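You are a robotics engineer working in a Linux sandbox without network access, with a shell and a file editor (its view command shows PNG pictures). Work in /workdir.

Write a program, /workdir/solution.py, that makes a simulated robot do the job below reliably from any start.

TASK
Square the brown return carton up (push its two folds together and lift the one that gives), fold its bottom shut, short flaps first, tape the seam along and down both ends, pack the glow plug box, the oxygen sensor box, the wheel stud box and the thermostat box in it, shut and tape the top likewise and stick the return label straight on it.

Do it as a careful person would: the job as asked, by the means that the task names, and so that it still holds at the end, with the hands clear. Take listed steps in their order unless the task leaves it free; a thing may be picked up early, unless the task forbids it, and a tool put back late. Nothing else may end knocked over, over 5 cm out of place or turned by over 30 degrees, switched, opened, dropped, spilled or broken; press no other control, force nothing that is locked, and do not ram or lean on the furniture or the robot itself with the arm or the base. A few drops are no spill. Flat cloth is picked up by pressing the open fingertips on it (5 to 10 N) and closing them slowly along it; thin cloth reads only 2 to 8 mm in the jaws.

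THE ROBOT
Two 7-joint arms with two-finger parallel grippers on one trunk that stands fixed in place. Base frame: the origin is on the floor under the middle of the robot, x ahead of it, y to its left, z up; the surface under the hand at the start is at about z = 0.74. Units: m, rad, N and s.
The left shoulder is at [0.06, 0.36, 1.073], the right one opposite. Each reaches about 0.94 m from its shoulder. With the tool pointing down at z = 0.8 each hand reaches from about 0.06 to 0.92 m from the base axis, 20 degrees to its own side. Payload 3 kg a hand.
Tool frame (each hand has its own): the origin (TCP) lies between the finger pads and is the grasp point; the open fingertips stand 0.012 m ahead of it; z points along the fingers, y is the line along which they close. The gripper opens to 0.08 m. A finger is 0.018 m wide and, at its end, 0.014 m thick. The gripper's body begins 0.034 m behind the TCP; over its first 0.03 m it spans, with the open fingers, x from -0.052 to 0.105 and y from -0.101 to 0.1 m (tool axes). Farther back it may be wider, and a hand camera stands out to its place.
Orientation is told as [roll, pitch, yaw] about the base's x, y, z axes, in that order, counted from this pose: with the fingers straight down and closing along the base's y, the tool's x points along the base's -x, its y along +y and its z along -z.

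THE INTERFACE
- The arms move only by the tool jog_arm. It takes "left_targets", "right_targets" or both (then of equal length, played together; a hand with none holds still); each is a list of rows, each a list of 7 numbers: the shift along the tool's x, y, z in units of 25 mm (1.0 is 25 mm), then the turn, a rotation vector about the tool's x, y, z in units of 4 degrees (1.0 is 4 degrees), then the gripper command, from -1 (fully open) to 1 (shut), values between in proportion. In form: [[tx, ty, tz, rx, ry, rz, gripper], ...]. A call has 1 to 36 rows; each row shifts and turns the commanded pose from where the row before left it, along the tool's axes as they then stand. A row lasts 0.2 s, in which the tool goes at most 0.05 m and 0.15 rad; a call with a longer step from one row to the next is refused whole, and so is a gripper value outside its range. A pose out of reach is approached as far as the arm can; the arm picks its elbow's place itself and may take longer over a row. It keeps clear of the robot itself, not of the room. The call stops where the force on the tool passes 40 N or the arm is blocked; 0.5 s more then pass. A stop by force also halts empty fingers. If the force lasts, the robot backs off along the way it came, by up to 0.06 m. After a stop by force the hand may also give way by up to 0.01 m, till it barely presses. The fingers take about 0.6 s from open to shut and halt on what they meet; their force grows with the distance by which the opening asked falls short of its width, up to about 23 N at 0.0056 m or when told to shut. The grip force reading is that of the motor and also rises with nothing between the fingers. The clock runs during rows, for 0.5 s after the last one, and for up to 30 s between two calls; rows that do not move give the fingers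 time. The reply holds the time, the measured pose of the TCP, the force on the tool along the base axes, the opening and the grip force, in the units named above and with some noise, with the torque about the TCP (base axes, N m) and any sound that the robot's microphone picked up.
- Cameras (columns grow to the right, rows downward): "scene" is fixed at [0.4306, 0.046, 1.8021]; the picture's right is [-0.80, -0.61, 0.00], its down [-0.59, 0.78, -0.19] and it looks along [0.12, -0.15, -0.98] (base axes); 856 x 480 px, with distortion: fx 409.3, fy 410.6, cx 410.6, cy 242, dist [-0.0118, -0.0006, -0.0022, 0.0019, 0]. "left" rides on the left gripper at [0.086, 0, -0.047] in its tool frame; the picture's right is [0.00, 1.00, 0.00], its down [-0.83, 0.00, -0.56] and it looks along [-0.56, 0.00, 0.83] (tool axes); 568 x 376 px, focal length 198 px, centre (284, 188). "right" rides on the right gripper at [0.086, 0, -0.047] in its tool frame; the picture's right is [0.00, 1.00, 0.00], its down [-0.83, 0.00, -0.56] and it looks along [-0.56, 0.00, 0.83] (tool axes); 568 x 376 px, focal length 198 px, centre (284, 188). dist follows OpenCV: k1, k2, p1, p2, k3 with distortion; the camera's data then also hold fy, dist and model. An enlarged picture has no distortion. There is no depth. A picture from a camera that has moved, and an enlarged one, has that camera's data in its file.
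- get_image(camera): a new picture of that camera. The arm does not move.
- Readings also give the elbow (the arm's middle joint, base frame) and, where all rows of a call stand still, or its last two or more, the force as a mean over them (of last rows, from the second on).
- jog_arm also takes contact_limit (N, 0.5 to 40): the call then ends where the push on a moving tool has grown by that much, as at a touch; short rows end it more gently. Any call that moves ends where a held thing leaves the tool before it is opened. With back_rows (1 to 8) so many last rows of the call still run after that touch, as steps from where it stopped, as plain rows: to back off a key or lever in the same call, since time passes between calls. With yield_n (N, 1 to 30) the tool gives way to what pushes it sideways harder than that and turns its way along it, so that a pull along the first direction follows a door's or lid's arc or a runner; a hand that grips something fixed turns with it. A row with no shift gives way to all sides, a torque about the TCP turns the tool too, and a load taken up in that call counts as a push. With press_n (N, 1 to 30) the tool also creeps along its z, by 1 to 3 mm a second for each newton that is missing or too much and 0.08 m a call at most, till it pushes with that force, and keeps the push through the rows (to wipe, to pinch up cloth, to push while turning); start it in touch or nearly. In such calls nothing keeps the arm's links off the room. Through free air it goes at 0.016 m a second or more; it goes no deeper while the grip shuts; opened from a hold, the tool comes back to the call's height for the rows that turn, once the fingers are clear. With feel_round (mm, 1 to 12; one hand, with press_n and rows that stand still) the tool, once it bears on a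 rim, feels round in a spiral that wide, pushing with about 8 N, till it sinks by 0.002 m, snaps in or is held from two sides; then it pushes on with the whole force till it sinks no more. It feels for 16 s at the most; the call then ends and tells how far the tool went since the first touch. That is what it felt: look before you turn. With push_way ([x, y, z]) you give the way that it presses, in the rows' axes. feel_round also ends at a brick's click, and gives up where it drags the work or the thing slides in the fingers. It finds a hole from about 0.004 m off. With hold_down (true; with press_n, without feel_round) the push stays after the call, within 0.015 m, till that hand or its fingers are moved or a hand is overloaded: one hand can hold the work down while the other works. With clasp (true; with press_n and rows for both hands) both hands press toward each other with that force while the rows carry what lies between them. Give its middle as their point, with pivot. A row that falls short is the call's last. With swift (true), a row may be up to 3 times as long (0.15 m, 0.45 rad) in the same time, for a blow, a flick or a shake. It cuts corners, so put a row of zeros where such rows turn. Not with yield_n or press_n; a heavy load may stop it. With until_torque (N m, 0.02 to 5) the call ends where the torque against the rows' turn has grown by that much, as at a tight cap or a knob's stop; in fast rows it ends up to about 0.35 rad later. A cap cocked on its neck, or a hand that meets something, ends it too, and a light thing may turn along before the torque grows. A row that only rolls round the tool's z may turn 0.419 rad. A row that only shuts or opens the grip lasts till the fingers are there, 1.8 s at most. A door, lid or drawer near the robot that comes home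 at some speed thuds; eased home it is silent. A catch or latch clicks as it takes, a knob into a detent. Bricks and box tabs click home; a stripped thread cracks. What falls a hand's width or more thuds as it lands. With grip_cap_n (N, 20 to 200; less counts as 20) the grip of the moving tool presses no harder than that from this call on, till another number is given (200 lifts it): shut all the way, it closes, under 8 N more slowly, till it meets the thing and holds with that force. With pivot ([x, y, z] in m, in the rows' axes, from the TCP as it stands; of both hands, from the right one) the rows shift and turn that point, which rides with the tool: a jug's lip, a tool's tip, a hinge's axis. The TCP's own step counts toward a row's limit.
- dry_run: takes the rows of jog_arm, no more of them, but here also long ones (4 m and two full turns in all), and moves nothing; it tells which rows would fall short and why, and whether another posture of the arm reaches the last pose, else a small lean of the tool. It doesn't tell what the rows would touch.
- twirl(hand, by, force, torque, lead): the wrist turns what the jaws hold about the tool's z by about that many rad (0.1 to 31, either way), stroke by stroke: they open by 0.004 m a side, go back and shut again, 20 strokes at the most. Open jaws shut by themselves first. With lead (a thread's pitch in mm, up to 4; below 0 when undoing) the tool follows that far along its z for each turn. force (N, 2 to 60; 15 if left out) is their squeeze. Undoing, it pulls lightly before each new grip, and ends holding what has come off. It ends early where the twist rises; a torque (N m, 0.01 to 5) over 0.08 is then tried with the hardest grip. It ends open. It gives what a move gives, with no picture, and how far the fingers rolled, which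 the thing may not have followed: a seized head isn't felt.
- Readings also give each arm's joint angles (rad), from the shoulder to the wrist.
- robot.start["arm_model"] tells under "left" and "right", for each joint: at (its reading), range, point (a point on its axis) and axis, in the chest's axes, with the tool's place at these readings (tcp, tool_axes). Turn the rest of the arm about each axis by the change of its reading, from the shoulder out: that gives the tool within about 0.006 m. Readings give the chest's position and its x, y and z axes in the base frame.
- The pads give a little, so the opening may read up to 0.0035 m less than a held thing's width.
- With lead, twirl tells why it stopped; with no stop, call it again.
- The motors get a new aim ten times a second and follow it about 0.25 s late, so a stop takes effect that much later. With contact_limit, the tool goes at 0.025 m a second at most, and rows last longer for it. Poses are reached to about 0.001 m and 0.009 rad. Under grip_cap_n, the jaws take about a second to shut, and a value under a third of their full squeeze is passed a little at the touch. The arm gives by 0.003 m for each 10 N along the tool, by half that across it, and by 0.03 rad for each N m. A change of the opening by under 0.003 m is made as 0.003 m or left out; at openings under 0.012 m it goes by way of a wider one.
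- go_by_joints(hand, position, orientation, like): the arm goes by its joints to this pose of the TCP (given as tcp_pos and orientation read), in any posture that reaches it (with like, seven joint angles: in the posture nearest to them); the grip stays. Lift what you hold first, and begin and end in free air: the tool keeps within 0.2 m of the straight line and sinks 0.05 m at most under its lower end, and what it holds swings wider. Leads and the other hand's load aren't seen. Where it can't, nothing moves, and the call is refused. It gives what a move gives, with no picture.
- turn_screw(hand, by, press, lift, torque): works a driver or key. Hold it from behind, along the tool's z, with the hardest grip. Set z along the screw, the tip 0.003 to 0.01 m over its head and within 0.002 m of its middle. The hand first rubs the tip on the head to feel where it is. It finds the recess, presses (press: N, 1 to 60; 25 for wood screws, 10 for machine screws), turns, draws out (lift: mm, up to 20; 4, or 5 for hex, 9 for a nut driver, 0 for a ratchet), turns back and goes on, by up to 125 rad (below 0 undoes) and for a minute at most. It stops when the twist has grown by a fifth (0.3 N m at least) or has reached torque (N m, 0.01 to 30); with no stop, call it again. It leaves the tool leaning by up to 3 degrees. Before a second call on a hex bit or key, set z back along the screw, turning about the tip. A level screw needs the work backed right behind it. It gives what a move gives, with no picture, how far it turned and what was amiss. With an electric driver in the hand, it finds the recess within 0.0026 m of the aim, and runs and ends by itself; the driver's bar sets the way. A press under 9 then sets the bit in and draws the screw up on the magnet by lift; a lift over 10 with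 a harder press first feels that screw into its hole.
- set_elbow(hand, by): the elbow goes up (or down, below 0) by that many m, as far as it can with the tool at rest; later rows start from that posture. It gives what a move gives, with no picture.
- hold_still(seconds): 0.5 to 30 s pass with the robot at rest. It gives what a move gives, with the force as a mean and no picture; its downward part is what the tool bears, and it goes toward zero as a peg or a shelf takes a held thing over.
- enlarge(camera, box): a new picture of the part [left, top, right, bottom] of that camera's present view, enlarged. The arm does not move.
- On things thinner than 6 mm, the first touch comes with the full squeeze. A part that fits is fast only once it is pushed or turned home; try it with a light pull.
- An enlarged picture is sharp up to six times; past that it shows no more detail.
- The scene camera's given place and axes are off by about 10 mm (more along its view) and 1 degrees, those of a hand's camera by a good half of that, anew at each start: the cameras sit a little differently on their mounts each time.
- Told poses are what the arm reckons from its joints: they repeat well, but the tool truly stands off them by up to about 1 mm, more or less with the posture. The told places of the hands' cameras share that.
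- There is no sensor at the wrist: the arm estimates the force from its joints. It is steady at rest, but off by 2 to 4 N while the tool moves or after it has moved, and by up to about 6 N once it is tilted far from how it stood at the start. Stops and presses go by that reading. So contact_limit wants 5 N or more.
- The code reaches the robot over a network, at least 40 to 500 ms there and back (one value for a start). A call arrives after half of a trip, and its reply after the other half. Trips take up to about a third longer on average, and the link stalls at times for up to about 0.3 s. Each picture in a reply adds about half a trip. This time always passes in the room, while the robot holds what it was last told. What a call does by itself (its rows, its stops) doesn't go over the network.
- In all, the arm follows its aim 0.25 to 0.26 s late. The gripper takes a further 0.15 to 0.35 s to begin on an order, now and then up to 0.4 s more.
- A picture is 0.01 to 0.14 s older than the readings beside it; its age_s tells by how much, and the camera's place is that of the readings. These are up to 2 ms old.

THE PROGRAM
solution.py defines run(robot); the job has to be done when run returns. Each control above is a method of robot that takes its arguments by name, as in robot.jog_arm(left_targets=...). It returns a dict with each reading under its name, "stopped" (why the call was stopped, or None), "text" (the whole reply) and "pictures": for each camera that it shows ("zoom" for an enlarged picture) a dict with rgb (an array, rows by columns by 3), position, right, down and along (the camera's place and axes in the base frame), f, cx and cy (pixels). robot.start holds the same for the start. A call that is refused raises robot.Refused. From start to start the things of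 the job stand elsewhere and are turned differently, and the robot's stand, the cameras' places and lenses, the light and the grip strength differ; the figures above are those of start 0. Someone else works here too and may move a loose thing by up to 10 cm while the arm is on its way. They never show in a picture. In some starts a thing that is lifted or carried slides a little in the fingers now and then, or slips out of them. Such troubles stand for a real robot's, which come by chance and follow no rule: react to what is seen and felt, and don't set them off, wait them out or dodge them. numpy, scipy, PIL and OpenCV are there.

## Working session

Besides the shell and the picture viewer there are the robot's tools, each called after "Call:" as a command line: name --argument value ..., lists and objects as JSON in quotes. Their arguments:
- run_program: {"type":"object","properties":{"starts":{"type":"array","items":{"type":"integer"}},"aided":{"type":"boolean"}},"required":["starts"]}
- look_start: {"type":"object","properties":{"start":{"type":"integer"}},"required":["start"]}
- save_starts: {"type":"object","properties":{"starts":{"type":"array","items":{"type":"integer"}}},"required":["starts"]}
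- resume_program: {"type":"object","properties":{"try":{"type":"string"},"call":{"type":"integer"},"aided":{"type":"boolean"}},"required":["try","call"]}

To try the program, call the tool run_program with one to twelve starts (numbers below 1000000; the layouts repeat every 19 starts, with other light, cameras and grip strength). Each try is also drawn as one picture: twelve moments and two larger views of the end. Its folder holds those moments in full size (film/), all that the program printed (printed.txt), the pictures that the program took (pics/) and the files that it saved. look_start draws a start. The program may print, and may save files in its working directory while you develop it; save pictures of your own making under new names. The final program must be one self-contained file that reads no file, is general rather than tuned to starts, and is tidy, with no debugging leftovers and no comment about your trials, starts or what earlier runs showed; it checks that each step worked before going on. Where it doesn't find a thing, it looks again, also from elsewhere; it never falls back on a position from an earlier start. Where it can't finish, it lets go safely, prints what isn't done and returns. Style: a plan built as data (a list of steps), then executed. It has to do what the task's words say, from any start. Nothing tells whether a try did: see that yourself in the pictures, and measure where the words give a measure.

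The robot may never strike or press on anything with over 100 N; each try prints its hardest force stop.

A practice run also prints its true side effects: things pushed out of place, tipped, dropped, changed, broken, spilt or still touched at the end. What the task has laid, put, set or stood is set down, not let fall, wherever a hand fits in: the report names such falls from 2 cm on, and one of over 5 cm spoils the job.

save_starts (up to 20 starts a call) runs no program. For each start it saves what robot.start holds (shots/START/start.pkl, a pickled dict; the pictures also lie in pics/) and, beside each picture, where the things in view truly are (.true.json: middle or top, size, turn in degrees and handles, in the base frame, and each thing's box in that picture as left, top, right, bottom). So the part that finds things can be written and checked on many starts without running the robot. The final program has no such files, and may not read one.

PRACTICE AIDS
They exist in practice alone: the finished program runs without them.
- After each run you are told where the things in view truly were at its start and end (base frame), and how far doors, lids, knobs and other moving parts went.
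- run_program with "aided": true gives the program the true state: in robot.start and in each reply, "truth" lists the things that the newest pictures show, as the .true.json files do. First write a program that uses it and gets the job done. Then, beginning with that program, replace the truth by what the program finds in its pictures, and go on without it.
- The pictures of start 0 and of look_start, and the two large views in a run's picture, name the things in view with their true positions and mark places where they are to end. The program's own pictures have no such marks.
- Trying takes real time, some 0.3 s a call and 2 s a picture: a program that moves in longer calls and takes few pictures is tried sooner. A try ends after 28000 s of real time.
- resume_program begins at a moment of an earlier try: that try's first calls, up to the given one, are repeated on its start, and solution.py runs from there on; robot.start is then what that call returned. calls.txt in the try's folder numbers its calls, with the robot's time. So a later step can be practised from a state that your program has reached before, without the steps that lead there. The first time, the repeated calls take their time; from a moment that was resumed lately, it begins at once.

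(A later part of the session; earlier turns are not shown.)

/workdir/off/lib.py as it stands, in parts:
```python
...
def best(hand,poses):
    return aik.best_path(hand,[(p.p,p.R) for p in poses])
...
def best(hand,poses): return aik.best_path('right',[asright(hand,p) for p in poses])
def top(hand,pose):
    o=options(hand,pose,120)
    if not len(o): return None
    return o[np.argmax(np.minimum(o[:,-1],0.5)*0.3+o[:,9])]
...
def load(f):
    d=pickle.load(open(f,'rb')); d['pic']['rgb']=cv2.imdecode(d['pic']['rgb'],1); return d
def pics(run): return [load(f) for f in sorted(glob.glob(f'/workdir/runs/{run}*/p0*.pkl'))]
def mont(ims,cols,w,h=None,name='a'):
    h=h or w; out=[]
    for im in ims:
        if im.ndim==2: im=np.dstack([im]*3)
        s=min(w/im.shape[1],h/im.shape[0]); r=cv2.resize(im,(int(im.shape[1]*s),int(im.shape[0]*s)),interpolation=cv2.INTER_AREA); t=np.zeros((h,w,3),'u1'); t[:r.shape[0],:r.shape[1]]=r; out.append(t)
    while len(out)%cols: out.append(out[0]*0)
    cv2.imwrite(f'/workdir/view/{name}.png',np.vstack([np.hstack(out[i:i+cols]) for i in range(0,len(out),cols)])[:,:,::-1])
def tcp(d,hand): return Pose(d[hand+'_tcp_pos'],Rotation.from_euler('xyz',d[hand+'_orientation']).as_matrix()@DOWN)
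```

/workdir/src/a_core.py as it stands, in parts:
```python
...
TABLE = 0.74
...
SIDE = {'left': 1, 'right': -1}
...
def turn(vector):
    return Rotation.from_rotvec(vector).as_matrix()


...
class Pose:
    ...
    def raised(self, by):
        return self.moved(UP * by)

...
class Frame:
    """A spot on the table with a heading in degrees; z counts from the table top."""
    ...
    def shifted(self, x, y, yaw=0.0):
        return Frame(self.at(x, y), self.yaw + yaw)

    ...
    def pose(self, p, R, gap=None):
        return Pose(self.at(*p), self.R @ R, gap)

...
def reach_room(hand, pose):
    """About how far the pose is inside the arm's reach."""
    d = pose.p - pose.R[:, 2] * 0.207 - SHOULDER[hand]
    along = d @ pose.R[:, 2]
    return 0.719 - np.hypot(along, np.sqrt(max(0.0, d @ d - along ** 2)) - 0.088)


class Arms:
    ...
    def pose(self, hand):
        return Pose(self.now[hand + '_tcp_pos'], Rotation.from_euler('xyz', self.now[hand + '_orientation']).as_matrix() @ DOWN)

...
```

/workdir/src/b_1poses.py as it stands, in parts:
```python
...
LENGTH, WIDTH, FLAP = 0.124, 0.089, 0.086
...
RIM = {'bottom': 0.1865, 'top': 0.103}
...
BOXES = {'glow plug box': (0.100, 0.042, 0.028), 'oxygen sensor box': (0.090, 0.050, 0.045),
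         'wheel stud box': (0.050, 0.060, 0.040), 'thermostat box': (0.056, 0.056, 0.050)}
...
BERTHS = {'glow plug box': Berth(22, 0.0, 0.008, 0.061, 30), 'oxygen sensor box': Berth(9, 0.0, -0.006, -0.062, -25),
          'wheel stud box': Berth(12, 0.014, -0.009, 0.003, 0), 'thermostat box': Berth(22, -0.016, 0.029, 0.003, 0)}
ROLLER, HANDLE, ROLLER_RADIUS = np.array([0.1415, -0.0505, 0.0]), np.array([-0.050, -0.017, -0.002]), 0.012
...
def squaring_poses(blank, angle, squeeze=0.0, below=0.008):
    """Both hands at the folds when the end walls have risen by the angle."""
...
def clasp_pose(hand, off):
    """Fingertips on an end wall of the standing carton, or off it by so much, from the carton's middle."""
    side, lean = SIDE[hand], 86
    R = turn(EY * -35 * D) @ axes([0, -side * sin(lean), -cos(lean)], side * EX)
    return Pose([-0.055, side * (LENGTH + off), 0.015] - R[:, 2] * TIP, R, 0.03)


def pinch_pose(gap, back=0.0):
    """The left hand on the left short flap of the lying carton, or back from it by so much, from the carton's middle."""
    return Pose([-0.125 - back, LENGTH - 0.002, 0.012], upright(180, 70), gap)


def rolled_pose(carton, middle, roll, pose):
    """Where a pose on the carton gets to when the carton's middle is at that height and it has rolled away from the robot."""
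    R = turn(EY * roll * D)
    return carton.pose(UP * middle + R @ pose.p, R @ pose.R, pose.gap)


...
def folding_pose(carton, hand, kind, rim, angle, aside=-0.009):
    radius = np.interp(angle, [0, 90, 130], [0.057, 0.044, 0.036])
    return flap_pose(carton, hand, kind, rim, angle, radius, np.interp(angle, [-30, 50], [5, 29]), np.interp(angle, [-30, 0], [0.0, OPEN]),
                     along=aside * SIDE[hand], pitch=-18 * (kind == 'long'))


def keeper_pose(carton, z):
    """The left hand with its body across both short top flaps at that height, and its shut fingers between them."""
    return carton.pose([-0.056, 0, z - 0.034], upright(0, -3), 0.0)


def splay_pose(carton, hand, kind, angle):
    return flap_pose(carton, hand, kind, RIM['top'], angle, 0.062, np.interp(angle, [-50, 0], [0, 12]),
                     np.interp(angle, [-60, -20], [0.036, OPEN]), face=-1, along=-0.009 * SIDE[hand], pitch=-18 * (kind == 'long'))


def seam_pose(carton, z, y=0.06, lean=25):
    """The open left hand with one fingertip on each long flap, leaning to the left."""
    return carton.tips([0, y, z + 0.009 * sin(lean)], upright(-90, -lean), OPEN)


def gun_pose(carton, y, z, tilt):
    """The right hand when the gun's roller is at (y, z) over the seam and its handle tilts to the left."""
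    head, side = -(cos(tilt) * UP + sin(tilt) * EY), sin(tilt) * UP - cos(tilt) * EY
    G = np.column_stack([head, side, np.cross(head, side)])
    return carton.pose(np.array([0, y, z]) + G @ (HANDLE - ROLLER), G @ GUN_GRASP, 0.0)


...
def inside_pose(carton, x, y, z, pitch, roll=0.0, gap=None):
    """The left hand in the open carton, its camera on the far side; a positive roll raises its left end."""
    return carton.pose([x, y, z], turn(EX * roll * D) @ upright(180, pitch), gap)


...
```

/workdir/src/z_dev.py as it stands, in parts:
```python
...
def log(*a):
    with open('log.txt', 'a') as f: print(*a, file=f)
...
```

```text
truly, at the end (base frame, m): brown return carton middle [0.742, -0.166, 0.742], turned -93.0 degrees; glow plug box middle [0.603, 0.112, 0.754], turned -115.0 degrees; brown return carton inside top [0.698, -0.164, 0.828], turned -93.0 degrees; oxygen sensor box middle [0.635, 0.235, 0.762], turned -16.0 degrees; wheel stud box middle [0.738, 0.109, 0.76], turned 43.0 degrees; thermostat box middle [0.726, 0.011, 0.765], turned -116.0 degrees; return label middle [0.874, 0.045, 0.815], turned -105.0 degrees; red tape gun middle [0.757, -0.531, 0.769], turned 12.0 degrees; brown return carton left wall middle [0.744, -0.131, 0.749], turned to 2.0 degrees (shut 90.0, open 0.0); brown return carton left bottom flap middle [0.654, -0.126, 0.749], turned to 0.0 degrees (shut 90.0, open 0.0); label feeder middle [0.9, 0.039, 0.777], turned -105.0 degrees; brown return carton left top flap middle [0.834, -0.136, 0.749], turned to 0.0 degrees (shut 90.0, open 0.0); brown return carton front bottom flap middle [0.649, -0.161, 0.742], turned to 0.0 degrees (shut 90.0, open 0.0); brown return carton right wall middle [0.732, -0.371, 0.745],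 turned to 2.0 degrees (shut 90.0, open 0.0); brown return carton right bottom flap middle [0.642, -0.366, 0.745], turned to -0.0 degrees (shut 90.0, open 0.0); brown return carton front top flap middle [0.836, -0.171, 0.742], turned to 0.0 degrees (shut 90.0, open 0.0)
truly, parts that move: brown return carton back bottom flap turns from 90 (shut) to 0 (open) degrees: 0 at the start, 0 to 0 on the way, 0 at the end; brown return carton front bottom flap turns from 90 (shut) to 0 (open) degrees: 0 at the start, 0 to 0 on the way, 0 at the end; brown return carton left bottom flap turns from 90 (shut) to 0 (open) degrees: 0 at the start, 0 to 0 on the way, 0 at the end; brown return carton back wall turns from 90 (shut) to 0 (open) degrees: 178 at the start, 178 to 178 on the way, 178 at the end; brown return carton left wall turns from 90 (shut) to 0 (open) degrees: 2 at the start, 2 to 2 on the way, 2 at the end; brown return carton left top flap turns from 90 (shut) to 0 (open) degrees: 0 at the start, 0 to 0 on the way, 0 at the end; brown return carton back top flap turns from 90 (shut) to 0 (open) degrees: 0 at the start, 0 to 0 on the way, 0 at the end; brown return carton front top flap turns from 90 (shut) to 0 (open) degrees: 0 at the start, 0 to 0 on the way, 0 at the end

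start 47: the program ran to its end; ended at 43 s after 43 calls; force stops 0; side effects: none; picture: runs/069_start47/film.png
truly, at the start (base frame, m): brown return carton middle [0.6, -0.115, 0.742], turned -90.0 degrees; glow plug box middle [0.446, 0.271, 0.754], turned -112.0 degrees; brown return carton inside top [0.555, -0.115, 0.828], turned -90.0 degrees; oxygen sensor box middle [0.683, 0.274, 0.762], turned 120.0 degrees; wheel stud box middle [0.542, 0.318, 0.76], turned -87.0 degrees; thermostat box middle [0.564, 0.074, 0.765], turned -117.0 degrees; return label middle [0.705, 0.145, 0.815], turned -90.0 degrees; brown return carton back bottom flap middle [0.506, -0.285, 0.752], turned to 0.0 degrees (shut 90.0, open 0.0); brown return carton back wall middle [0.6, -0.285, 0.752], turned to 178.0 degrees (shut 90.0, open 0.0); brown return carton front bottom flap middle [0.506, -0.115, 0.742], turned to 0.0 degrees (shut 90.0, open 0.0); brown return carton left bottom flap middle [0.51, -0.08, 0.749], turned to 0.0 degrees (shut 90.0, open 0.0); brown return carton left wall middle [0.6, -0.08, 0.749], turned to 2.0 degrees (shut 90.0, open 0.0); label feeder middle [0.731, 0.145, 0.777], turned -90.0 degrees; brown return carton back top flap middle [0.694, -0.285, 0.752], turned to 0.0 degrees (shut 90.0, open 0.0); brown return carton front top flap middle [0.694, -0.115, 0.742], turned to 0.0 degrees (shut 90.0, open 0.0); brown return carton left top flap middle [0.69, -0.08, 0.749], turned to 0.0 degrees (shut 90.0, open 0.0)
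truly, at the end (base frame, m): brown return carton middle [0.6, -0.115, 0.742], turned -90.0 degrees; glow plug box middle [0.446, 0.271, 0.754], turned -112.0 degrees; oxygen sensor box middle [0.683, 0.274, 0.762], turned 120.0 degrees; wheel stud box middle [0.542, 0.318, 0.76], turned -87.0 degrees; thermostat box middle [0.564, 0.074, 0.765], turned -117.0 degrees; return label middle [0.705, 0.145, 0.815], turned -90.0 degrees; red tape gun middle [0.614, -0.538, 0.769], turned 5.0 degrees; brown return carton left wall middle [0.6, -0.08, 0.749], turned to 2.0 degrees (shut 90.0, open 0.0); brown return carton left bottom flap middle [0.51, -0.08, 0.749], turned to 0.0 degrees (shut 90.0, open 0.0); label feeder middle [0.731, 0.145, 0.777], turned -90.0 degrees; brown return carton front bottom flap middle [0.506, -0.115, 0.742], turned to 0.0 degrees (shut 90.0, open 0.0); brown return carton left top flap middle [0.69, -0.08, 0.749], turned to 0.0 degrees (shut 90.0, open 0.0); brown return carton front top flap middle [0.694, -0.115, 0.742], turned to 0.0 degrees (shut 90.0, open 0.0); brown return carton right wall middle [0.6, -0.32, 0.745], turned to 2.0 degrees (shut 90.0, open 0.0); brown return carton right bottom flap middle [0.51, -0.32, 0.745], turned to -0.0 degrees (shut 90.0, open 0.0); brown return carton right top flap middle [0.69, -0.32, 0.745], turned to -0.0 degrees (shut 90.0, open 0.0)
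truly, parts that move: brown return carton back bottom flap turns from 90 (shut) to 0 (open) degrees: 0 at the start, 0 to 0 on the way, 0 at the end; brown return carton back wall turns from 90 (shut) to 0 (open) degrees: 178 at the start, 178 to 178 on the way, 178 at the end; brown return carton front bottom flap turns from 90 (shut) to 0 (open) degrees: 0 at the start, 0 to 0 on the way, 0 at the end; brown return carton left bottom flap turns from 90 (shut) to 0 (open) degrees: 0 at the start, 0 to 0 on the way, 0 at the end; brown return carton left wall turns from 90 (shut) to 0 (open) degrees: 2 at the start, 2 to 2 on the way, 2 at the end; brown return carton back top flap turns from 90 (shut) to 0 (open) degrees: 0 at the start, 0 to 0 on the way, 0 at the end; brown return carton front top flap turns from 90 (shut) to 0 (open) degrees: 0 at the start, 0 to 0 on the way, 0 at the end; brown return carton left top flap turns from 90 (shut) to 0 (open) degrees: 0 at the start, 0 to 0 on the way, 0 at the end
```

```bash
cd /workdir; for d in $(ls -d runs/*/ | tail -10); do echo $d $(grep -c . $d/log.txt); grep -v "^#.* t=" $d/log.txt | cut -c1-150; done
```

```text
runs/069_start38/ 10
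END 43
runs/069_start39/ 10
END 41
runs/069_start40/ 10
END 43
runs/069_start41/ 10
END 43
runs/069_start42/ 10
END 43
runs/069_start43/ 10
END 43
runs/069_start44/ 10
END 41
runs/069_start45/ 10
END 41
runs/069_start46/ 10
END 41
runs/069_start47/ 10
END 43
```

```bash
cd /workdir
cat > src/b_3sight.py <<'E'
# ---------------------------------------------------------------- cameras

class View:
    """A picture with its camera, whose told place and axes are corrected by a shift and a turn."""

    def __init__(self, picture, correction):
        self.rgb = picture['rgb']
        told = np.column_stack([picture['right'], picture['down'], picture['along']])
        self.eye, self.R = picture['position'] + told @ correction[:3], told @ turn(correction[3:])
        self.focal = np.array([picture['f'], picture.get('fy', picture['f'])])
        self.centre = np.array([picture['cx'], picture['cy']]) - 0.5
        self.size = np.array(self.rgb.shape[1::-1])

    def pixels(self, points):
        seen = (points - self.eye) @ self.R
        return seen[..., :2] / np.maximum(seen[..., 2:], 1e-3) * self.focal + self.centre

    def shows(self, points):
        pixels = self.pixels(points)
        return ((pixels >= 0) & (pixels <= self.size - 1)).all(axis=-1)

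    def spots(self, pixels, height):
        """Where the pixels' lines of sight meet the level at that height over the table."""
        rays = ((np.array(pixels) - self.centre) / self.focal) @ self.R[:, :2].T + self.R[:, 2]
        return self.eye + rays * (TABLE + height - self.eye[2]) / np.minimum(rays[..., 2:], -1e-3)

    def sample(self, image, points):
        """What an image of this view holds at a grid of points."""
        return cv2.remap(image, self.pixels(points).astype(np.float32), None, cv2.INTER_LINEAR)


def grid(origin, along, across, reach, cell):
    """A square grid of points about the origin."""
    ticks = np.arange(-round(reach / cell), round(reach / cell) + 1) * cell
    return origin + ticks[:, None, None] * along + ticks[None, :, None] * across


PAD = [(0, 12), (8.3, 12), (8.3, -4.5), (0, -4.5)]
FINGER = [(8.3, 12), (13.2, 12), (13.2, -4.5), (21, -15), (14.5, -15), (7.5, -4.5), (8.3, -4.5)]


def find_fingers(view, pose, face, sides, off):
    """Looks for the black pads in their white fingers on one face of the hand: a point, its pixel and how well they match."""
    cell, half = 0.0004, 55
    pattern = np.zeros((2 * half + 1,) * 2, np.float32)
    for side in sides:
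        for shape, shade in ((PAD, -1), (FINGER, 1)):
            cv2.fillPoly(pattern, [np.int32((np.array(shape) * [side, 1] * 0.001 / cell + half) * 16)], shade, shift=4)
    counted = np.where(pattern != 0, 1, 0.4 * cv2.dilate(np.abs(pattern), np.ones((13, 1)))).astype(np.float32)
    point = pose.p + pose.R @ [0.009 * face, off, 0]
    points = grid(point, pose.R[:, 2], pose.R[:, 1], 0.04 if off else 0.08, cell)
    shades = np.log(view.sample(view.rgb, points).mean(axis=2, dtype=np.float32) + 20)
    match = np.nan_to_num(cv2.matchTemplate(shades, pattern, cv2.TM_CCOEFF_NORMED, mask=counted), posinf=0)
    match *= view.shows(points)[half:-half, half:-half]
    row, column = np.unravel_index(match.argmax(), match.shape)
    return point, view.pixels(points[row + half, column + half]), match.max()


def camera_correction(sightings, shift, tilt, noise):
    """The shift and turn of a camera that bring points onto the pixels where they were seen."""
    def misses(correction):
        views = [View(picture, correction) for picture, _, _ in sightings]
        off = [(view.pixels(point) - pixel) / view.focal * np.linalg.norm(point - view.eye) / noise for view, (_, point, pixel) in zip(views, sightings)]
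        return np.r_[np.ravel(off), correction[:3] / shift, correction[3:] / (tilt * D)]
    rough = least_squares(misses, np.zeros(6), x_scale=0.01, loss='soft_l1', f_scale=3).x
    fit = least_squares(misses, rough, x_scale=0.01, loss='cauchy', f_scale=4)
    return fit.x, np.linalg.norm(fit.fun[:-6].reshape(-1, 2), axis=1) * noise


E
cat > off/v1.py <<'E'
from lib import *
np.set_printoptions(precision=1)
def calib(P,show=False):
    C={}
    S=[];ms=[]
    for d in P:
        if d['tag'].startswith('show'):
            pt,px,m=find_fingers(View(d['pic'],np.zeros(6)),tcp(d,d['tag'][5:]),-1,(1,-1),0); ms.append(int(m*100))
            if m>0.7: S.append((d['pic'],pt,px))
    C['scene'],r=camera_correction(S,0.01,1,0.0006)
    if show: print(ms,C['scene'][:3]*1000,C['scene'][3:]/D,r*1000,end=' | ')
    for d in P:
        if d['tag'].startswith('fingers'):
            h=d['tag'][8:]; S=[]; ms=[]
            for s in (1,-1):
                pt,px,m=find_fingers(View(d['pic'],np.zeros(6)),tcp(d,h),1,(s,),s*0.04); S.append((d['pic'],pt,px)); ms.append(int(m*100))
            C[h],r=camera_correction(S,0.006,0.5,0.0003)
            if show: print(ms,C[h][:3]*1000,end=' ')
    if show: print()
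    return C
if __name__=='__main__':
  for s in range(38,48):
    pickle.dump(calib(pics(f'069_start{s}'),True),open(f'/tmp/cal{s}.pkl','wb'))
E
cd off; time python3 v1.py
```

```text
[96, 95, 96, 96, 95, 95] [ -3.8 -12.2   7.7] [-0.  -0.4  0.3] [0.7 0.7 0.9 0.6 0.2 0.3] | [69, 53] [-0.5 11.9 -2.5] [60, 76] [-0.4 -2.5 -5.7] 
[95, 95, 96, 95, 95, 94] [-5.3  4.9 -3.1] [-0.4 -0.2  0.1] [0.8 0.7 0.9 0.8 0.3 0.4] | [60, 83] [ 5.   3.2 -3.4] [53, 49] [  3.1 -25.3 -20.9] 
[93, 95, 94, 95, 93, 94] [ 3.4 -0.8 -6.9] [ 0.5  0.4 -0.3] [0.6 0.5 0.7 0.6 0.4 0.5] | [67, 55] [ 1.1 10.4 -1.6] [45, 93] [-0.8 -3.2 -9. ] 
[96, 95, 95, 96, 96, 95] [-1.9 -6.6  1.6] [ 0.4 -0.4 -0. ] [0.1 0.6 0.1 0.5 0.2 0.3] | [71, 70] [  0.2  10.5 -12.4] [43, 61] [-6.2  2.   2.3] 
[93, 94, 95, 95, 92, 94] [ -6.8 -14.    5.2] [ 1.4 -0.1  0.9] [0.4 0.6 0.6 0.5 0.1 0.3] | [67, 52] [ 14.3  -9.8 -15.9] [93, 93] [ -1.6   6.6 -13.9] 
[95, 95, 95, 95, 95, 94] [-2.3  5.2  3.5] [-0.4  0.1 -0.8] [0.3 0.6 0.7 0.6 0.3 0.2] | [82, 86] [ -2.2  -6.4 -12.3] [81, 52] [ 0.3 -0.6 -3.9] 
[96, 96, 95, 96, 96, 94] [-3.7 -1.5  8.7] [ 1.2 -0.2 -0.3] [0.6 0.4 0.9 0.6 0.2 0.2] | [45, 95] [ 2.3  4.1 -9.3] [60, 86] [-1.6  0.2 -3. ] 
[95, 97, 93, 97, 95, 95] [ 5.3 -6.1 -2.1] [ 0.7  0.1 -0.4] [0.4 0.6 0.5 0.5 0.3 0.3] | [52, 76] [ -9.3   1.1 -12.2] [36, 59] [  6.8   5.9 -10.5] 
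[97, 95, 97, 95, 97, 94] [0.  6.  4.4] [ 0.4 -0.1  0.5] [0.6 0.5 0.7 0.8 0.2 0.2] | [61, 82] [ 2.3  6.1 -4. ] [49, 74] [-0.1  0.  -3.6] 
[94, 95, 94, 95, 93, 94] [  5.6  -4.  -12.3] [-0.1  0.6  0.8] [0.4 0.5 0.4 0.5 0.2 0.1] | [46, 60] [ 9.3 -6.2 -5.8] [79, 33] [  3.7 -16.   -8.7] 
real	0m4.177s
user	0m4.004s
sys	0m0.399s
```

```bash
cd /workdir/off; cat > v2.py <<'E'
from lib import *
ims=[]
for s in (38,39,42,47):
    for d in pics(f'069_start{s}'):
        if d['tag'] in('fingers left','fingers right','hover red tape gun','hover return label','hover oxygen sensor box'): ims.append(d['pic']['rgb'])
mont(ims,5,340,225)
E
python3 v2.py
```

```text
(no output)
```

View /workdir/view/a.png

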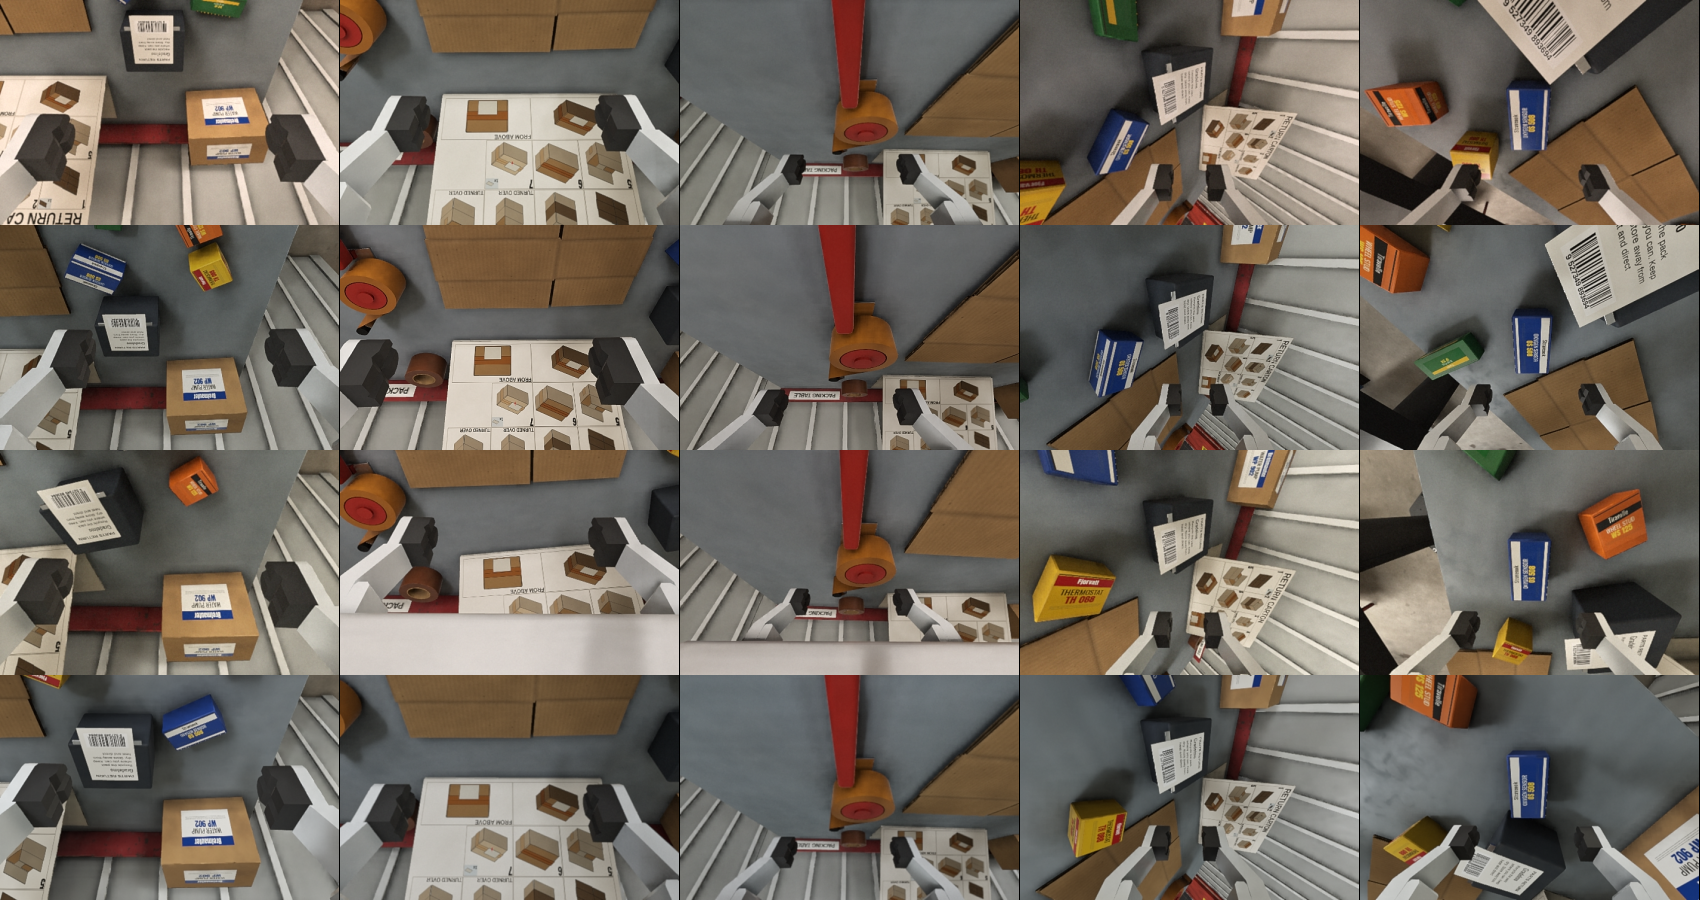

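```bash
cd /workdir/off; cat > v2.py <<'E'
from lib import *
np.set_printoptions(precision=1)
def hc(pic,pose,gap):
    S=[];ms=[]
    for s in (1,-1):
        pt,px,m=find_fingers(View(pic,np.zeros(6)),pose,1,(s,),s*gap/2); S.append((pic,pt,px)); ms.append(int(m*100))
    c,r=camera_correction(S,0.006,0.5,0.0003); return ms,c[:3]*1000
for s in range(38,48):
    for d in pics(f'069_start{s}'):
        if d['tag'].startswith('hover') and 'box' in d['tag']: print(*hc(d['pic'],tcp(d,'left'),d['left_finger_gap']),end=' ')
    print()
for s in range(19):
    S=pickle.load(open(f'/workdir/shots/{s}/start.pkl','rb'))
    print(*[x for h in SIDE for x in hc(S['pictures'][h],tcp(S,h),0.08)],end='\n' if s%2 else ' ')
E
python3 v2.py
```

```text
[95, 96] [-1.7 -3.5 13. ] [93, 91] [-1.2 -5.1 11.8] [95, 95] [-1.  -4.5 12.9] [96, 93] [-1.5 -4.  13. ] 
[91, 91] [-6.7 -5.8  0.8] [92, 91] [-5.2 -6.1  1.2] [92, 93] [-6.2 -6.3  0.7] [90, 91] [-5.1 -5.9  0.6] 
[95, 94] [0.5 1.1 3.8] [94, 91] [1.  1.2 4.6] [95, 94] [0.8 1.4 4.3] [95, 95] [1.  1.9 3.7] 
[94, 93] [ 1.7 -6.6  2. ] [95, 94] [ 1.1 -6.8  2.4] [87, 93] [ 0.9 -5.9  1.5] [95, 93] [ 1.7 -6.6  2. ] 
[95, 96] [-0.2 -3.1 12.3] [95, 95] [-0.1 -3.4 11.3] [95, 94] [ 0.1 -2.8 11. ] [95, 95] [-0.1 -3.2 11.9] 
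[90, 80] [-6.6  2.4 -0.1] [86, 87] [ 0.5 -8.3 -8.8] [88, 87] [-0.8 -9.5 -8.3] [87, 89] [ 0.4 -9.6 -7.9] 
[93, 93] [-7.4 -0.9 -1.2] [94, 94] [-6.4 -0.8 -1.8] [95, 94] [-7.3 -0.5 -1.6] [95, 93] [-7.2 -0.7 -1.7] 
[92, 90] [ 0.4 -5.3  1.1] [93, 94] [ 0.2 -6.2  1.6] [95, 93] [-0.3 -5.2  2. ] [94, 89] [ 0.1 -5.9  1.5] 
[94, 93] [-4.1 -2.   2.1] [93, 93] [-3.8 -1.6  1.7] [94, 93] [-4.9 -1.8  1.9] [94, 94] [-4.1 -2.4  1.4] 
[96, 96] [ 1.   4.3 12. ] [95, 95] [ 1.4  4.4 11.2] [96, 96] [ 0.8  4.5 11.7] [96, 96] [ 1.5  4.3 11.2] 
[95, 95] [ 4.2 -3.6  4.7] [96, 96] [-1.7 -1.9 15.2] [94, 95] [ 0.9  6.1 -5.1] [87, 89] [  3.1 -10.6 -16.1]
[94, 94] [-0.3 -1.6 -1.8] [96, 95] [1.1 8.1 4.4] [92, 92] [ -0.7 -10.9   7.5] [93, 94] [-2.6 -5.8  9.4]
[96, 96] [-2.3  0.5 11.7] [94, 96] [-1.2 -1.2  6.3] [96, 96] [-1.8  4.4  9.6] [95, 95] [ 0.  -2.4  8.9]
[94, 95] [-6.7 -0.7  3. ] [94, 92] [ 0.9 -9.7  4.1] [92, 93] [-6.8 -9.6 -2.1] [96, 96] [-0.2  5.9 22.8]
[95, 95] [-10.   -0.1   7.4] [94, 96] [1.4 0.9 8.2] [93, 92] [-3.9 -1.2 -1.8] [95, 95] [ 7.9 -1.4  2.6]
[96, 95] [ 1.8  1.6 17.3] [96, 96] [-2.3  2.7 11.2] [96, 95] [1.4 0.6 6.8] [96, 96] [ 5.7  1.8 10.9]
[93, 94] [-3.6  0.8 -1.1] [95, 95] [ 3.  -1.8  9.3] [92, 94] [ -5.  -11.6   1.4] [93, 96] [ 2.4 -2.3 10.1]
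[93, 91] [-1.9 -4.4 -8.5] [95, 95] [-1.1  3.6 -2.7] [92, 93] [-1.3 -1.9  1.5] [94, 94] [ 1.  -2.8  0.7]
[94, 94] [-0.8 -7.3 -0.1] [92, 93] [ 1.4 -6.8  2.9] [94, 95] [-0.7  2.   1.7] [91, 92] [ 3.3 -9.1 -3.4]
[93, 93] [ 1.2 -3.5 -9. ] [94, 95] [-2.1 -1.4  8. ] 
```

```bash
cd /workdir/off; cat > v1.py <<'E'
from lib import *
def calib(P):
    C={}; S={h:[] for h in ('scene','left','right')}
    for d in P:
        if d['tag'].startswith('show'):
            pt,px,m=find_fingers(View(d['pic'],np.zeros(6)),tcp(d,d['tag'][5:]),-1,(1,-1),0)
            if m>0.7: S['scene'].append((d['pic'],pt,px))
        if d['tag'].startswith('hover') and 'label' not in d['tag']:
            h=d['kw']['camera']
            for s in (1,-1):
                pt,px,m=find_fingers(View(d['pic'],np.zeros(6)),tcp(d,h),1,(s,),s*d[h+'_finger_gap']/2); S[h].append((d['pic'],pt,px))
    C['scene'],r=camera_correction(S['scene'],0.01,1,0.0006)
    for h in SIDE: C[h],r=camera_correction(S[h],0.006,0.5,0.0003)
    return C
if __name__=='__main__':
  for s in range(38,48):
    pickle.dump(calib(pics(f'069_start{s}')),open(f'/workdir/runs/069_start{s}/cal.pkl','wb'))
E
python3 v1.py; cat >> lib.py <<'E'
def views(run):
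    C=pickle.load(open(glob.glob(f'/workdir/runs/{run}*/cal.pkl')[0],'rb')); P=pics(run)
    for d in P: d['view']=View(d['pic'],C[d['kw']['camera']])
    return P
E
cat > v3.py <<'E'
from lib import *
W=700; im=np.full((W,W*2,3),255,'u1')
def put(px,col,k):
    px=px.reshape(-1,3).astype(float)+4; a=np.log(px[:,0]/px[:,1]); b=np.log(px[:,2]/px[:,1])
    x=np.clip((a+1.5)*200,0,W-1).astype(int)+k*W; y=np.clip((1.4-b)*200,0,W-1).astype(int); im[y,x]=col
cols={'glow plug box':(0,160,0),'oxygen sensor box':(0,0,255),'wheel stud box':(255,100,0),'thermostat box':(220,200,0)}
rng=np.random.default_rng(0)
for s in range(38,48):
    P=views(f'069_start{s}'); T=P[-1]['all']; line=''
    for d in P:
        v=d['view']; k=int(d['tag'].startswith('hover')); n=d['tag'].replace('hover ','')
        def samp(f,x,y,z,N=150):
            p=np.c_[rng.uniform(*x,N),rng.uniform(*y,N),np.full(N,z)]@f.R.T+f.o; p=p[v.shows(p)]; return v.sample(v.rgb,p[None])[0]
        if n in cols:
            l,w,h=BOXES[n]; f=Frame(T[n]['centre'],T[n]['yaw'])
            for z in (h,0.005): put(samp(f,(-l*.45,l*.45),(-w*.45,w*.45),z),cols[n],k)
        if n=='blank':
            f=Frame(T['carton']['centre'],T['carton']['yaw']+90); c=samp(f,(-.13,.13),(-.28,.11),0.012,400); put(c,(100,60,20),0); put(c,(100,60,20),1); t=samp(f,(.15,.16),(-.2,.05),0); put(t,(0,200,200),0); line+=f'brown {np.median(c,0)} table {np.median(t,0)}'
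        if n=='red tape gun':
            f=Frame(T[n]['centre'],T[n]['yaw']); put(samp(f,(-.14,-.04),(-.024,-.01),0.04),(255,0,255),k); put(samp(f,(0.02,.05),(.048,.058),0.054),(0,0,0),k)
        if n=='return label':
            f=Frame(T[n]['centre'],T[n]['yaw']+90); line+=f' label {np.percentile(samp(f,(-.05,.05),(-.03,.03),0.075),80,axis=0)} feeder {np.median(samp(f,(0,.05),(.045,.055),0.075),0)}'
    print(s,line)
for k in (0,1):
    for t in np.arange(-1.5,2,0.5):
        cv2.putText(im,str(t),(int((t+1.5)*200)+k*W,15),0,0.4,(0,0,0)); cv2.line(im,(int((t+1.5)*200)+k*W,0),(int((t+1.5)*200)+k*W,W),(200,200,200))
for t in np.arange(-2,1.5,0.5): cv2.putText(im,str(t),(0,int((1.4-t)*200)),0,0.4,(0,0,0)); cv2.line(im,(0,int((1.4-t)*200)),(2*W,int((1.4-t)*200)),(200,200,200))
mont([im],1,1400,700)
E
python3 v3.py
```

```text
38 brown [115.  89.  57.] table [75. 79. 77.] label [179.2 178.  169. ] feeder [37. 39. 40.] label [207. 190. 174.] feeder [42. 40. 40.]
39 brown [100.  73.  45.] table [68. 68. 64.] label [187. 179. 171.] feeder [38. 39. 39.] label [179. 175. 167.] feeder [34. 36. 37.]
40 brown [101.  77.  49.] table [71. 74. 73.] label [170. 167. 159.] feeder [32. 35. 36.] label [196. 195. 190.] feeder [39. 42. 45.]
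41 brown [113.  87.  55.] table [74.  75.5 72.5] label [182.  179.2 169. ] feeder [34. 36. 36.] label [174.2 172.  165. ] feeder [24. 25. 25.]
42 brown [119.  90.  58.] table [75.5 79.  78. ] label [182.  179.  170.2] feeder [32.  33.  34.5] label [197.  188.2 171. ] feeder [32. 33. 31.]
43 brown [119.  87.  54.] table [74. 73. 67.] label [194.  184.2 169. ] feeder [37. 38. 38.] label [204.  196.2 186. ] feeder [37. 38. 39.]
44 brown [113.  87.  56.] table [82.5 88.  88. ] label [178. 174. 164.] feeder [32. 34. 34.] label [163. 164. 159.] feeder [28.  31.  32.5]
45 brown [127.  90.  55.] table [82. 78. 73.] label [194.  176.2 160. ] feeder [39. 38. 37.] label [181.  185.2 181. ] feeder [26. 29. 30.]
46 brown [99. 76. 49.] table [63. 66. 65.] label [165.2 164.  158.2] feeder [33. 35. 37.] label [178. 170. 160.] feeder [35. 36. 37.]
47 brown [110.  83.  54.] table [71. 73. 72.] label [174. 169. 161.] feeder [36. 37. 39.] label [181. 181. 174.] feeder [33. 36. 37.]
```

View /workdir/view/a.png

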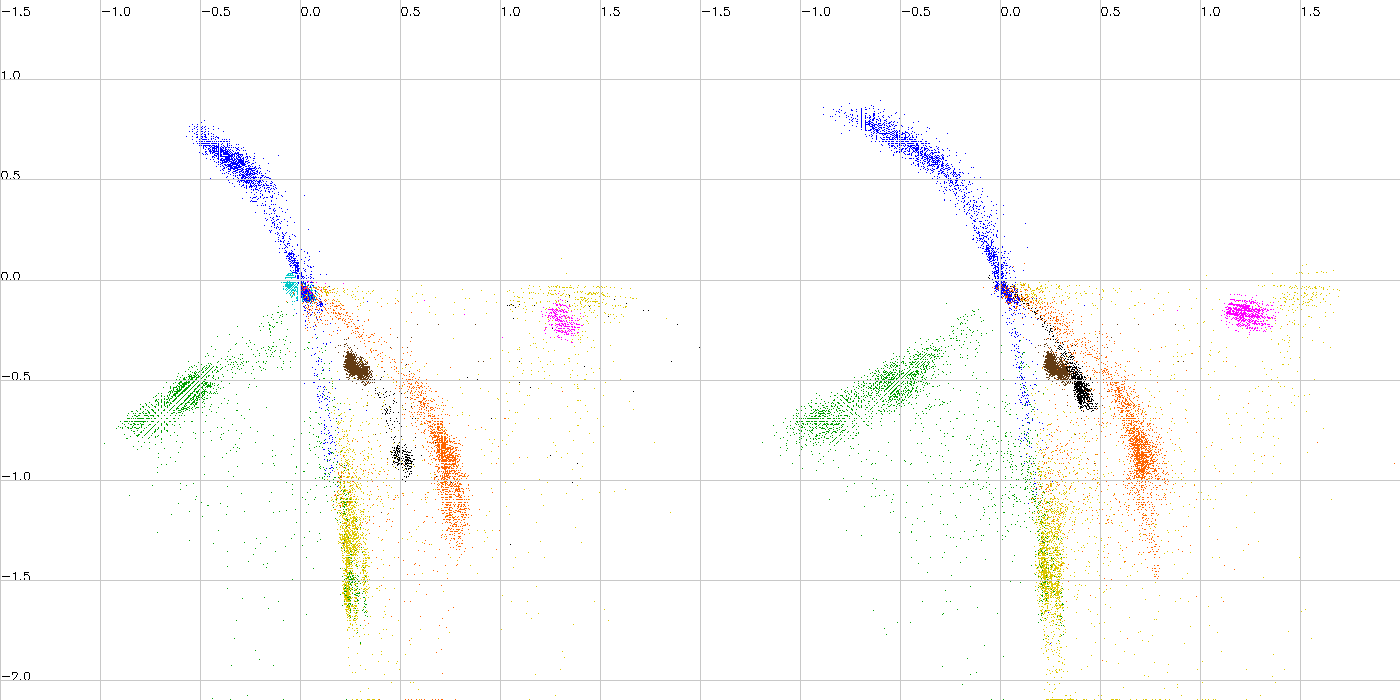

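```bash
cd /workdir/off; cat > a7.py <<'E'
from lib import *
def groups(C):
    G={}
    G['shortB']=[(h,folding_pose(C,h,'short',RIM['bottom'],a).raised(z)) for h in SIDE for a,z in ((-25,0.06),(50,0),(150,0))]
    G['longB']=[(h,folding_pose(C,h,'long',RIM['bottom'],a).raised(z)) for h in SIDE for a,z in ((-25,0.06),(20,0),(50,0),(90,0))]
    G['longT']=[(h,folding_pose(C,h,'long',RIM['top'],a,{'left':0,'right':0.04}[h])) for h in SIDE for a in (-60,-30,0,50,90)]+[('left',keeper_pose(C,0.1))]
    G['splay']=[(h,splay_pose(C,h,k,a)) for h in SIDE for k in ('short','long') for a in (15,-30,-78)]
    G['pin']=[('left',seam_pose(C,r-0.007,0.02,0)) for r in RIM.values()]
    G['pack']=[('left',inside_pose(C,b.x,b.y*s,z,b.pitch,b.roll*s)) for b in BERTHS.values() for s,z in ((1,0.045),(0,0.26))]
    G['T2']=[(h,rolled_pose(f,m,r,clasp_pose(h,0))) for h in SIDE for f,m,r in ((C,0.136,0),(C.shifted(0.03,0),WIDTH,90))]
    G['T1']=[('left',rolled_pose(C,m,90,pinch_pose(0))) for m in (0.136,0.052)]
    B=C.shifted(0,0.06); G['sq']=[('left',squaring_poses(B,90)[0])]
    return G
for xs,ys,yaw in [(0.53,-0.2,10),(0.53,-0.26,10),(0.58,-0.2,10),(0.58,-0.23,10),(0.61,-0.17,10),(0.61,-0.2,10),(0.645,-0.12,10),(0.645,-0.15,10),(0.645,-0.17,10),(0.635,-0.15,4)]:
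    C=Frame([xs,ys],yaw); print(xs,ys,yaw,end=' ')
    for k,ps in groups(C).items():
        r=[reach_room(h,p) for h,p in ps]; i=int(np.argmin(r)); t=top(*ps[i]); print(f'{k} {ps[i][0][0]}{r[i]*1000:.0f}/{"-" if t is None else round(t[3],2)}',end='  ')
    print()
for xs,ys in ((0.645,-0.12),(0.645,-0.15),(0.53,-0.15),(0.53,-0.24),(0.5,-0.24)):
  for yaw in (0,5,10,15,20):
    C=Frame([xs,ys],yaw); o=''
    for rim in RIM.values():
        top_,wall=rim+ROLLER_RADIUS,LENGTH+ROLLER_RADIUS
        W=[(-0.20,0.24,-30),(-wall-0.03,rim+0.02,-50),(-wall,rim-0.042,-50),(-wall,rim,-50),(-wall,top_,-25),(-0.117,top_,10),(0.117,top_,10),(wall,top_,40),(wall,rim,70),(wall,rim-0.045,70),(wall+0.12,rim-0.02,70)]
        r=best('right',[gun_pose(C,*w) for w in W])
        if r is None: o+=' None'; continue
        c,Q=r; i=Q[:,-1].argmin(); o+=' cost %.1f margin %.2f at %.2f %s'%(c,Q[:,-1].min(),i/len(Q),Q[i,:7])
    print(xs,ys,yaw,o)
E
python3 a7.py
```

```text
0.53 -0.2 10 shortB l213/2.06  longB r105/1.56  longT l104/1.56  splay r145/1.75  pin l90/1.48  pack l65/1.31  T2 r160/1.75  T1 l108/1.58  sq l191/1.96  
0.53 -0.26 10 shortB l175/1.9  longB r113/1.6  longT l54/1.25  splay l136/1.72  pin l44/1.17  pack l15/0.87  T2 r138/1.65  T1 l71/1.36  sq l150/1.79  
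0.58 -0.2 10 shortB l176/1.9  longB r57/1.26  longT r60/1.29  splay r96/1.5  pin l56/1.27  pack l37/1.1  T2 r115/1.54  T1 l69/1.35  sq l154/1.81  
0.58 -0.23 10 shortB l158/1.83  longB r61/1.29  longT l50/1.23  splay r101/1.53  pin l34/1.09  pack l13/0.84  T2 r105/1.49  T1 l52/1.23  sq l135/1.72  
0.61 -0.17 10 shortB l169/1.87  longB r22/0.96  longT r27/1.01  splay r60/1.29  pin l56/1.27  pack l42/1.13  T2 r95/1.43  T1 l61/1.3  sq l149/1.78  
0.61 -0.2 10 shortB l153/1.8  longB r27/1.02  longT r30/1.05  splay r66/1.33  pin l35/1.1  pack l19/0.91  T2 r87/1.38  T1 l45/1.18  sq l131/1.7  
0.645 -0.12 10 shortB r158/1.83  longB r-23/-  longT r-16/-  splay r14/0.86  pin l62/1.31  pack l55/1.23  T2 r72/1.3  T1 l56/1.26  sq l147/1.77  
0.645 -0.15 10 shortB l150/1.79  longB r-16/-  longT r-11/-  splay r22/0.96  pin l43/1.17  pack l34/1.07  T2 r67/1.27  T1 l42/1.15  sq l132/1.7  
0.645 -0.17 10 shortB l140/1.74  longB r-12/-  longT r-8/-  splay r26/1.0  pin l30/1.05  pack l19/0.91  T2 r62/1.24  T1 l32/1.07  sq l121/1.65  
0.635 -0.15 4 shortB l142/1.75  longB r3/0.67  longT r13/0.84  splay r39/1.13  pin l49/1.22  pack l49/1.18  T2 r110/1.51  T1 l34/1.09  sq l128/1.68  
0.645 -0.12 0  None None
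0.645 -0.12 5  cost 1.0 margin 0.13 at 0.14 [-1.6   1.6   1.39  2.09 -2.72  0.16 -1.18] cost 1021.7 margin 0.13 at 0.99 [ 1.34  1.6  -1.12  0.51 -0.38  1.1  -2.6 ]
0.645 -0.12 10  cost 0.8 margin 0.20 at 0.14 [-1.48  1.53  1.35  1.93 -2.64  0.01 -1.2 ] cost 2.3 margin 0.02 at 0.19 [-1.46  1.71  1.29  1.85 -2.83 -0.02 -1.2 ]
0.645 -0.12 15  cost 0.7 margin 0.28 at 0.14 [-1.35  1.45  1.27  1.78 -2.43 -0.15 -1.35] cost 1.2 margin 0.08 at 0.19 [-1.32  1.65  1.24  1.68 -2.64 -0.17 -1.32]
0.645 -0.12 20  cost 0.9 margin 0.21 at 0.19 [-1.38  1.52  1.37  2.   -1.23  0.02 -2.62] cost 1.2 margin 0.15 at 0.13 [-1.13  1.4   1.15  1.41 -2.57 -0.43 -1.11]
0.645 -0.15 0  cost 1.3 margin 0.10 at 0.14 [-1.74  1.63  1.39  2.19 -2.75  0.22 -1.18] None
0.645 -0.15 5  cost 0.8 margin 0.17 at 0.14 [-1.62  1.56  1.37  2.04 -2.67  0.08 -1.2 ] cost 1011.1 margin 0.02 at 0.24 [-1.45  1.28  1.13  2.36 -0.54 -0.56 -3.17]
0.645 -0.15 10  cost 0.7 margin 0.24 at 0.14 [-1.5   1.49  1.32  1.89 -2.53 -0.07 -1.3 ] cost 1.4 margin 0.06 at 0.19 [-1.47  1.67  1.27  1.79 -2.8  -0.1  -1.2 ]
0.645 -0.15 15  cost 0.8 margin 0.21 at 0.08 [-1.3   1.21  1.22  1.6  -2.5  -0.37 -1.04] cost 1.1 margin 0.15 at 0.19 [-1.32  1.58  1.16  1.66 -2.4  -0.25 -1.52]
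0.645 -0.15 20  cost 1.0 margin 0.20 at 0.14 [-1.41  1.53  1.33  2.04 -0.78 -0.02 -3.1 ] cost 1.8 margin 0.08 at 0.13 [-1.13  1.43  1.19  1.3  -2.76 -0.5  -0.94]
0.53 -0.15 0  cost 1.2 margin 0.11 at 0.14 [-2.11  1.62  1.32  2.53 -2.74  0.21 -1.28] cost 1021.9 margin 0.09 at 0.61 [ 2.12  1.07 -1.44  2.09  2.77 -0.18  1.43]
0.53 -0.15 5  cost 1.0 margin 0.17 at 0.14 [-1.98  1.56  1.33  2.4  -2.69  0.1  -1.28] cost 1014.2 margin 0.01 at 0.22 [-1.8   1.39  1.16  2.72 -0.42 -0.57 -3.53]
0.53 -0.15 10  cost 0.8 margin 0.22 at 0.14 [-1.85  1.51  1.32  2.28 -2.6  -0.01 -1.32] cost 1.6 margin 0.05 at 0.19 [-1.83  1.68  1.19  2.18 -2.8  -0.04 -1.32]
0.53 -0.15 15  cost 0.8 margin 0.29 at 0.14 [-1.72  1.44  1.28  2.16 -2.42 -0.13 -1.47] cost 1.2 margin 0.11 at 0.19 [-1.69  1.62  1.17  2.06 -2.64 -0.15 -1.44]
0.53 -0.15 20  cost 0.9 margin 0.19 at 0.08 [-1.55  1.2   1.3   1.89 -2.57 -0.39 -1.06] cost 1.1 margin 0.19 at 0.19 [-1.54  1.54  1.13  1.93 -2.49 -0.28 -1.52]
0.53 -0.24 0  cost 0.9 margin 0.24 at 0.14 [-2.11  1.49  1.3   2.34 -2.55 -0.05 -1.4 ] cost 1.5 margin 0.08 at 0.19 [-2.09  1.65  1.16  2.24 -2.78 -0.07 -1.37]
0.53 -0.24 5  cost 0.9 margin 0.28 at 0.08 [-1.96  1.2   1.33  2.15 -2.39 -0.3  -1.3 ] cost 1.2 margin 0.13 at 0.19 [-1.95  1.6   1.14  2.14 -2.59 -0.17 -1.52]
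0.53 -0.24 10  cost 1.0 margin 0.18 at 0.08 [-1.81  1.2   1.32  1.96 -2.59 -0.4  -1.06] cost 1.2 margin 0.21 at 0.19 [-1.79  1.52  1.12  2.   -2.54 -0.29 -1.49]
0.53 -0.24 15  cost 1.1 margin 0.21 at 0.14 [-1.93  1.52  1.33  2.42 -0.73  0.04 -3.24] cost 1.7 margin 0.11 at 0.13 [-1.64  1.38  1.21  1.77 -2.74 -0.47 -1.08]
0.53 -0.24 20  cost 1.2 margin 0.20 at 0.14 [-1.86  1.53  1.37  2.35 -0.51  0.14 -3.43] cost 2.1 margin 0.07 at 0.19 [-1.84  1.65  1.24  2.29 -0.54  0.13 -3.58]
0.5 -0.24 0  cost 1.1 margin 0.21 at 0.46 [-2.06  1.07  2.22  2.83 -2.19  0.84 -1.66] cost 1.6 margin 0.10 at 0.19 [-2.18  1.63  1.12  2.32 -2.74 -0.09 -1.44]
0.5 -0.24 5  cost 1.0 margin 0.24 at 0.49 [-1.93  1.06  2.19  2.8  -2.2   0.85 -1.66] cost 1.4 margin 0.16 at 0.19 [-2.03  1.57  1.1   2.22 -2.55 -0.18 -1.59]
0.5 -0.24 10  cost 1.1 margin 0.17 at 0.08 [-1.91  1.19  1.34  2.05 -2.59 -0.41 -1.08] cost 1.4 margin 0.18 at 0.55 [-1.7   1.1   1.9   2.86 -2.52  0.98 -1.54]
0.5 -0.24 15  cost 1.3 margin 0.22 at 0.14 [-2.03  1.51  1.32  2.51 -0.72  0.05 -3.27] cost 1.8 margin 0.11 at 0.13 [-1.73  1.36  1.21  1.87 -2.71 -0.47 -1.13]
0.5 -0.24 20  cost 1.3 margin 0.20 at 0.14 [-1.95  1.53  1.37  2.43 -0.53  0.14 -3.43] cost 2.2 margin 0.08 at 0.19 [-1.93  1.65  1.21  2.37 -0.6   0.14 -3.55]
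```

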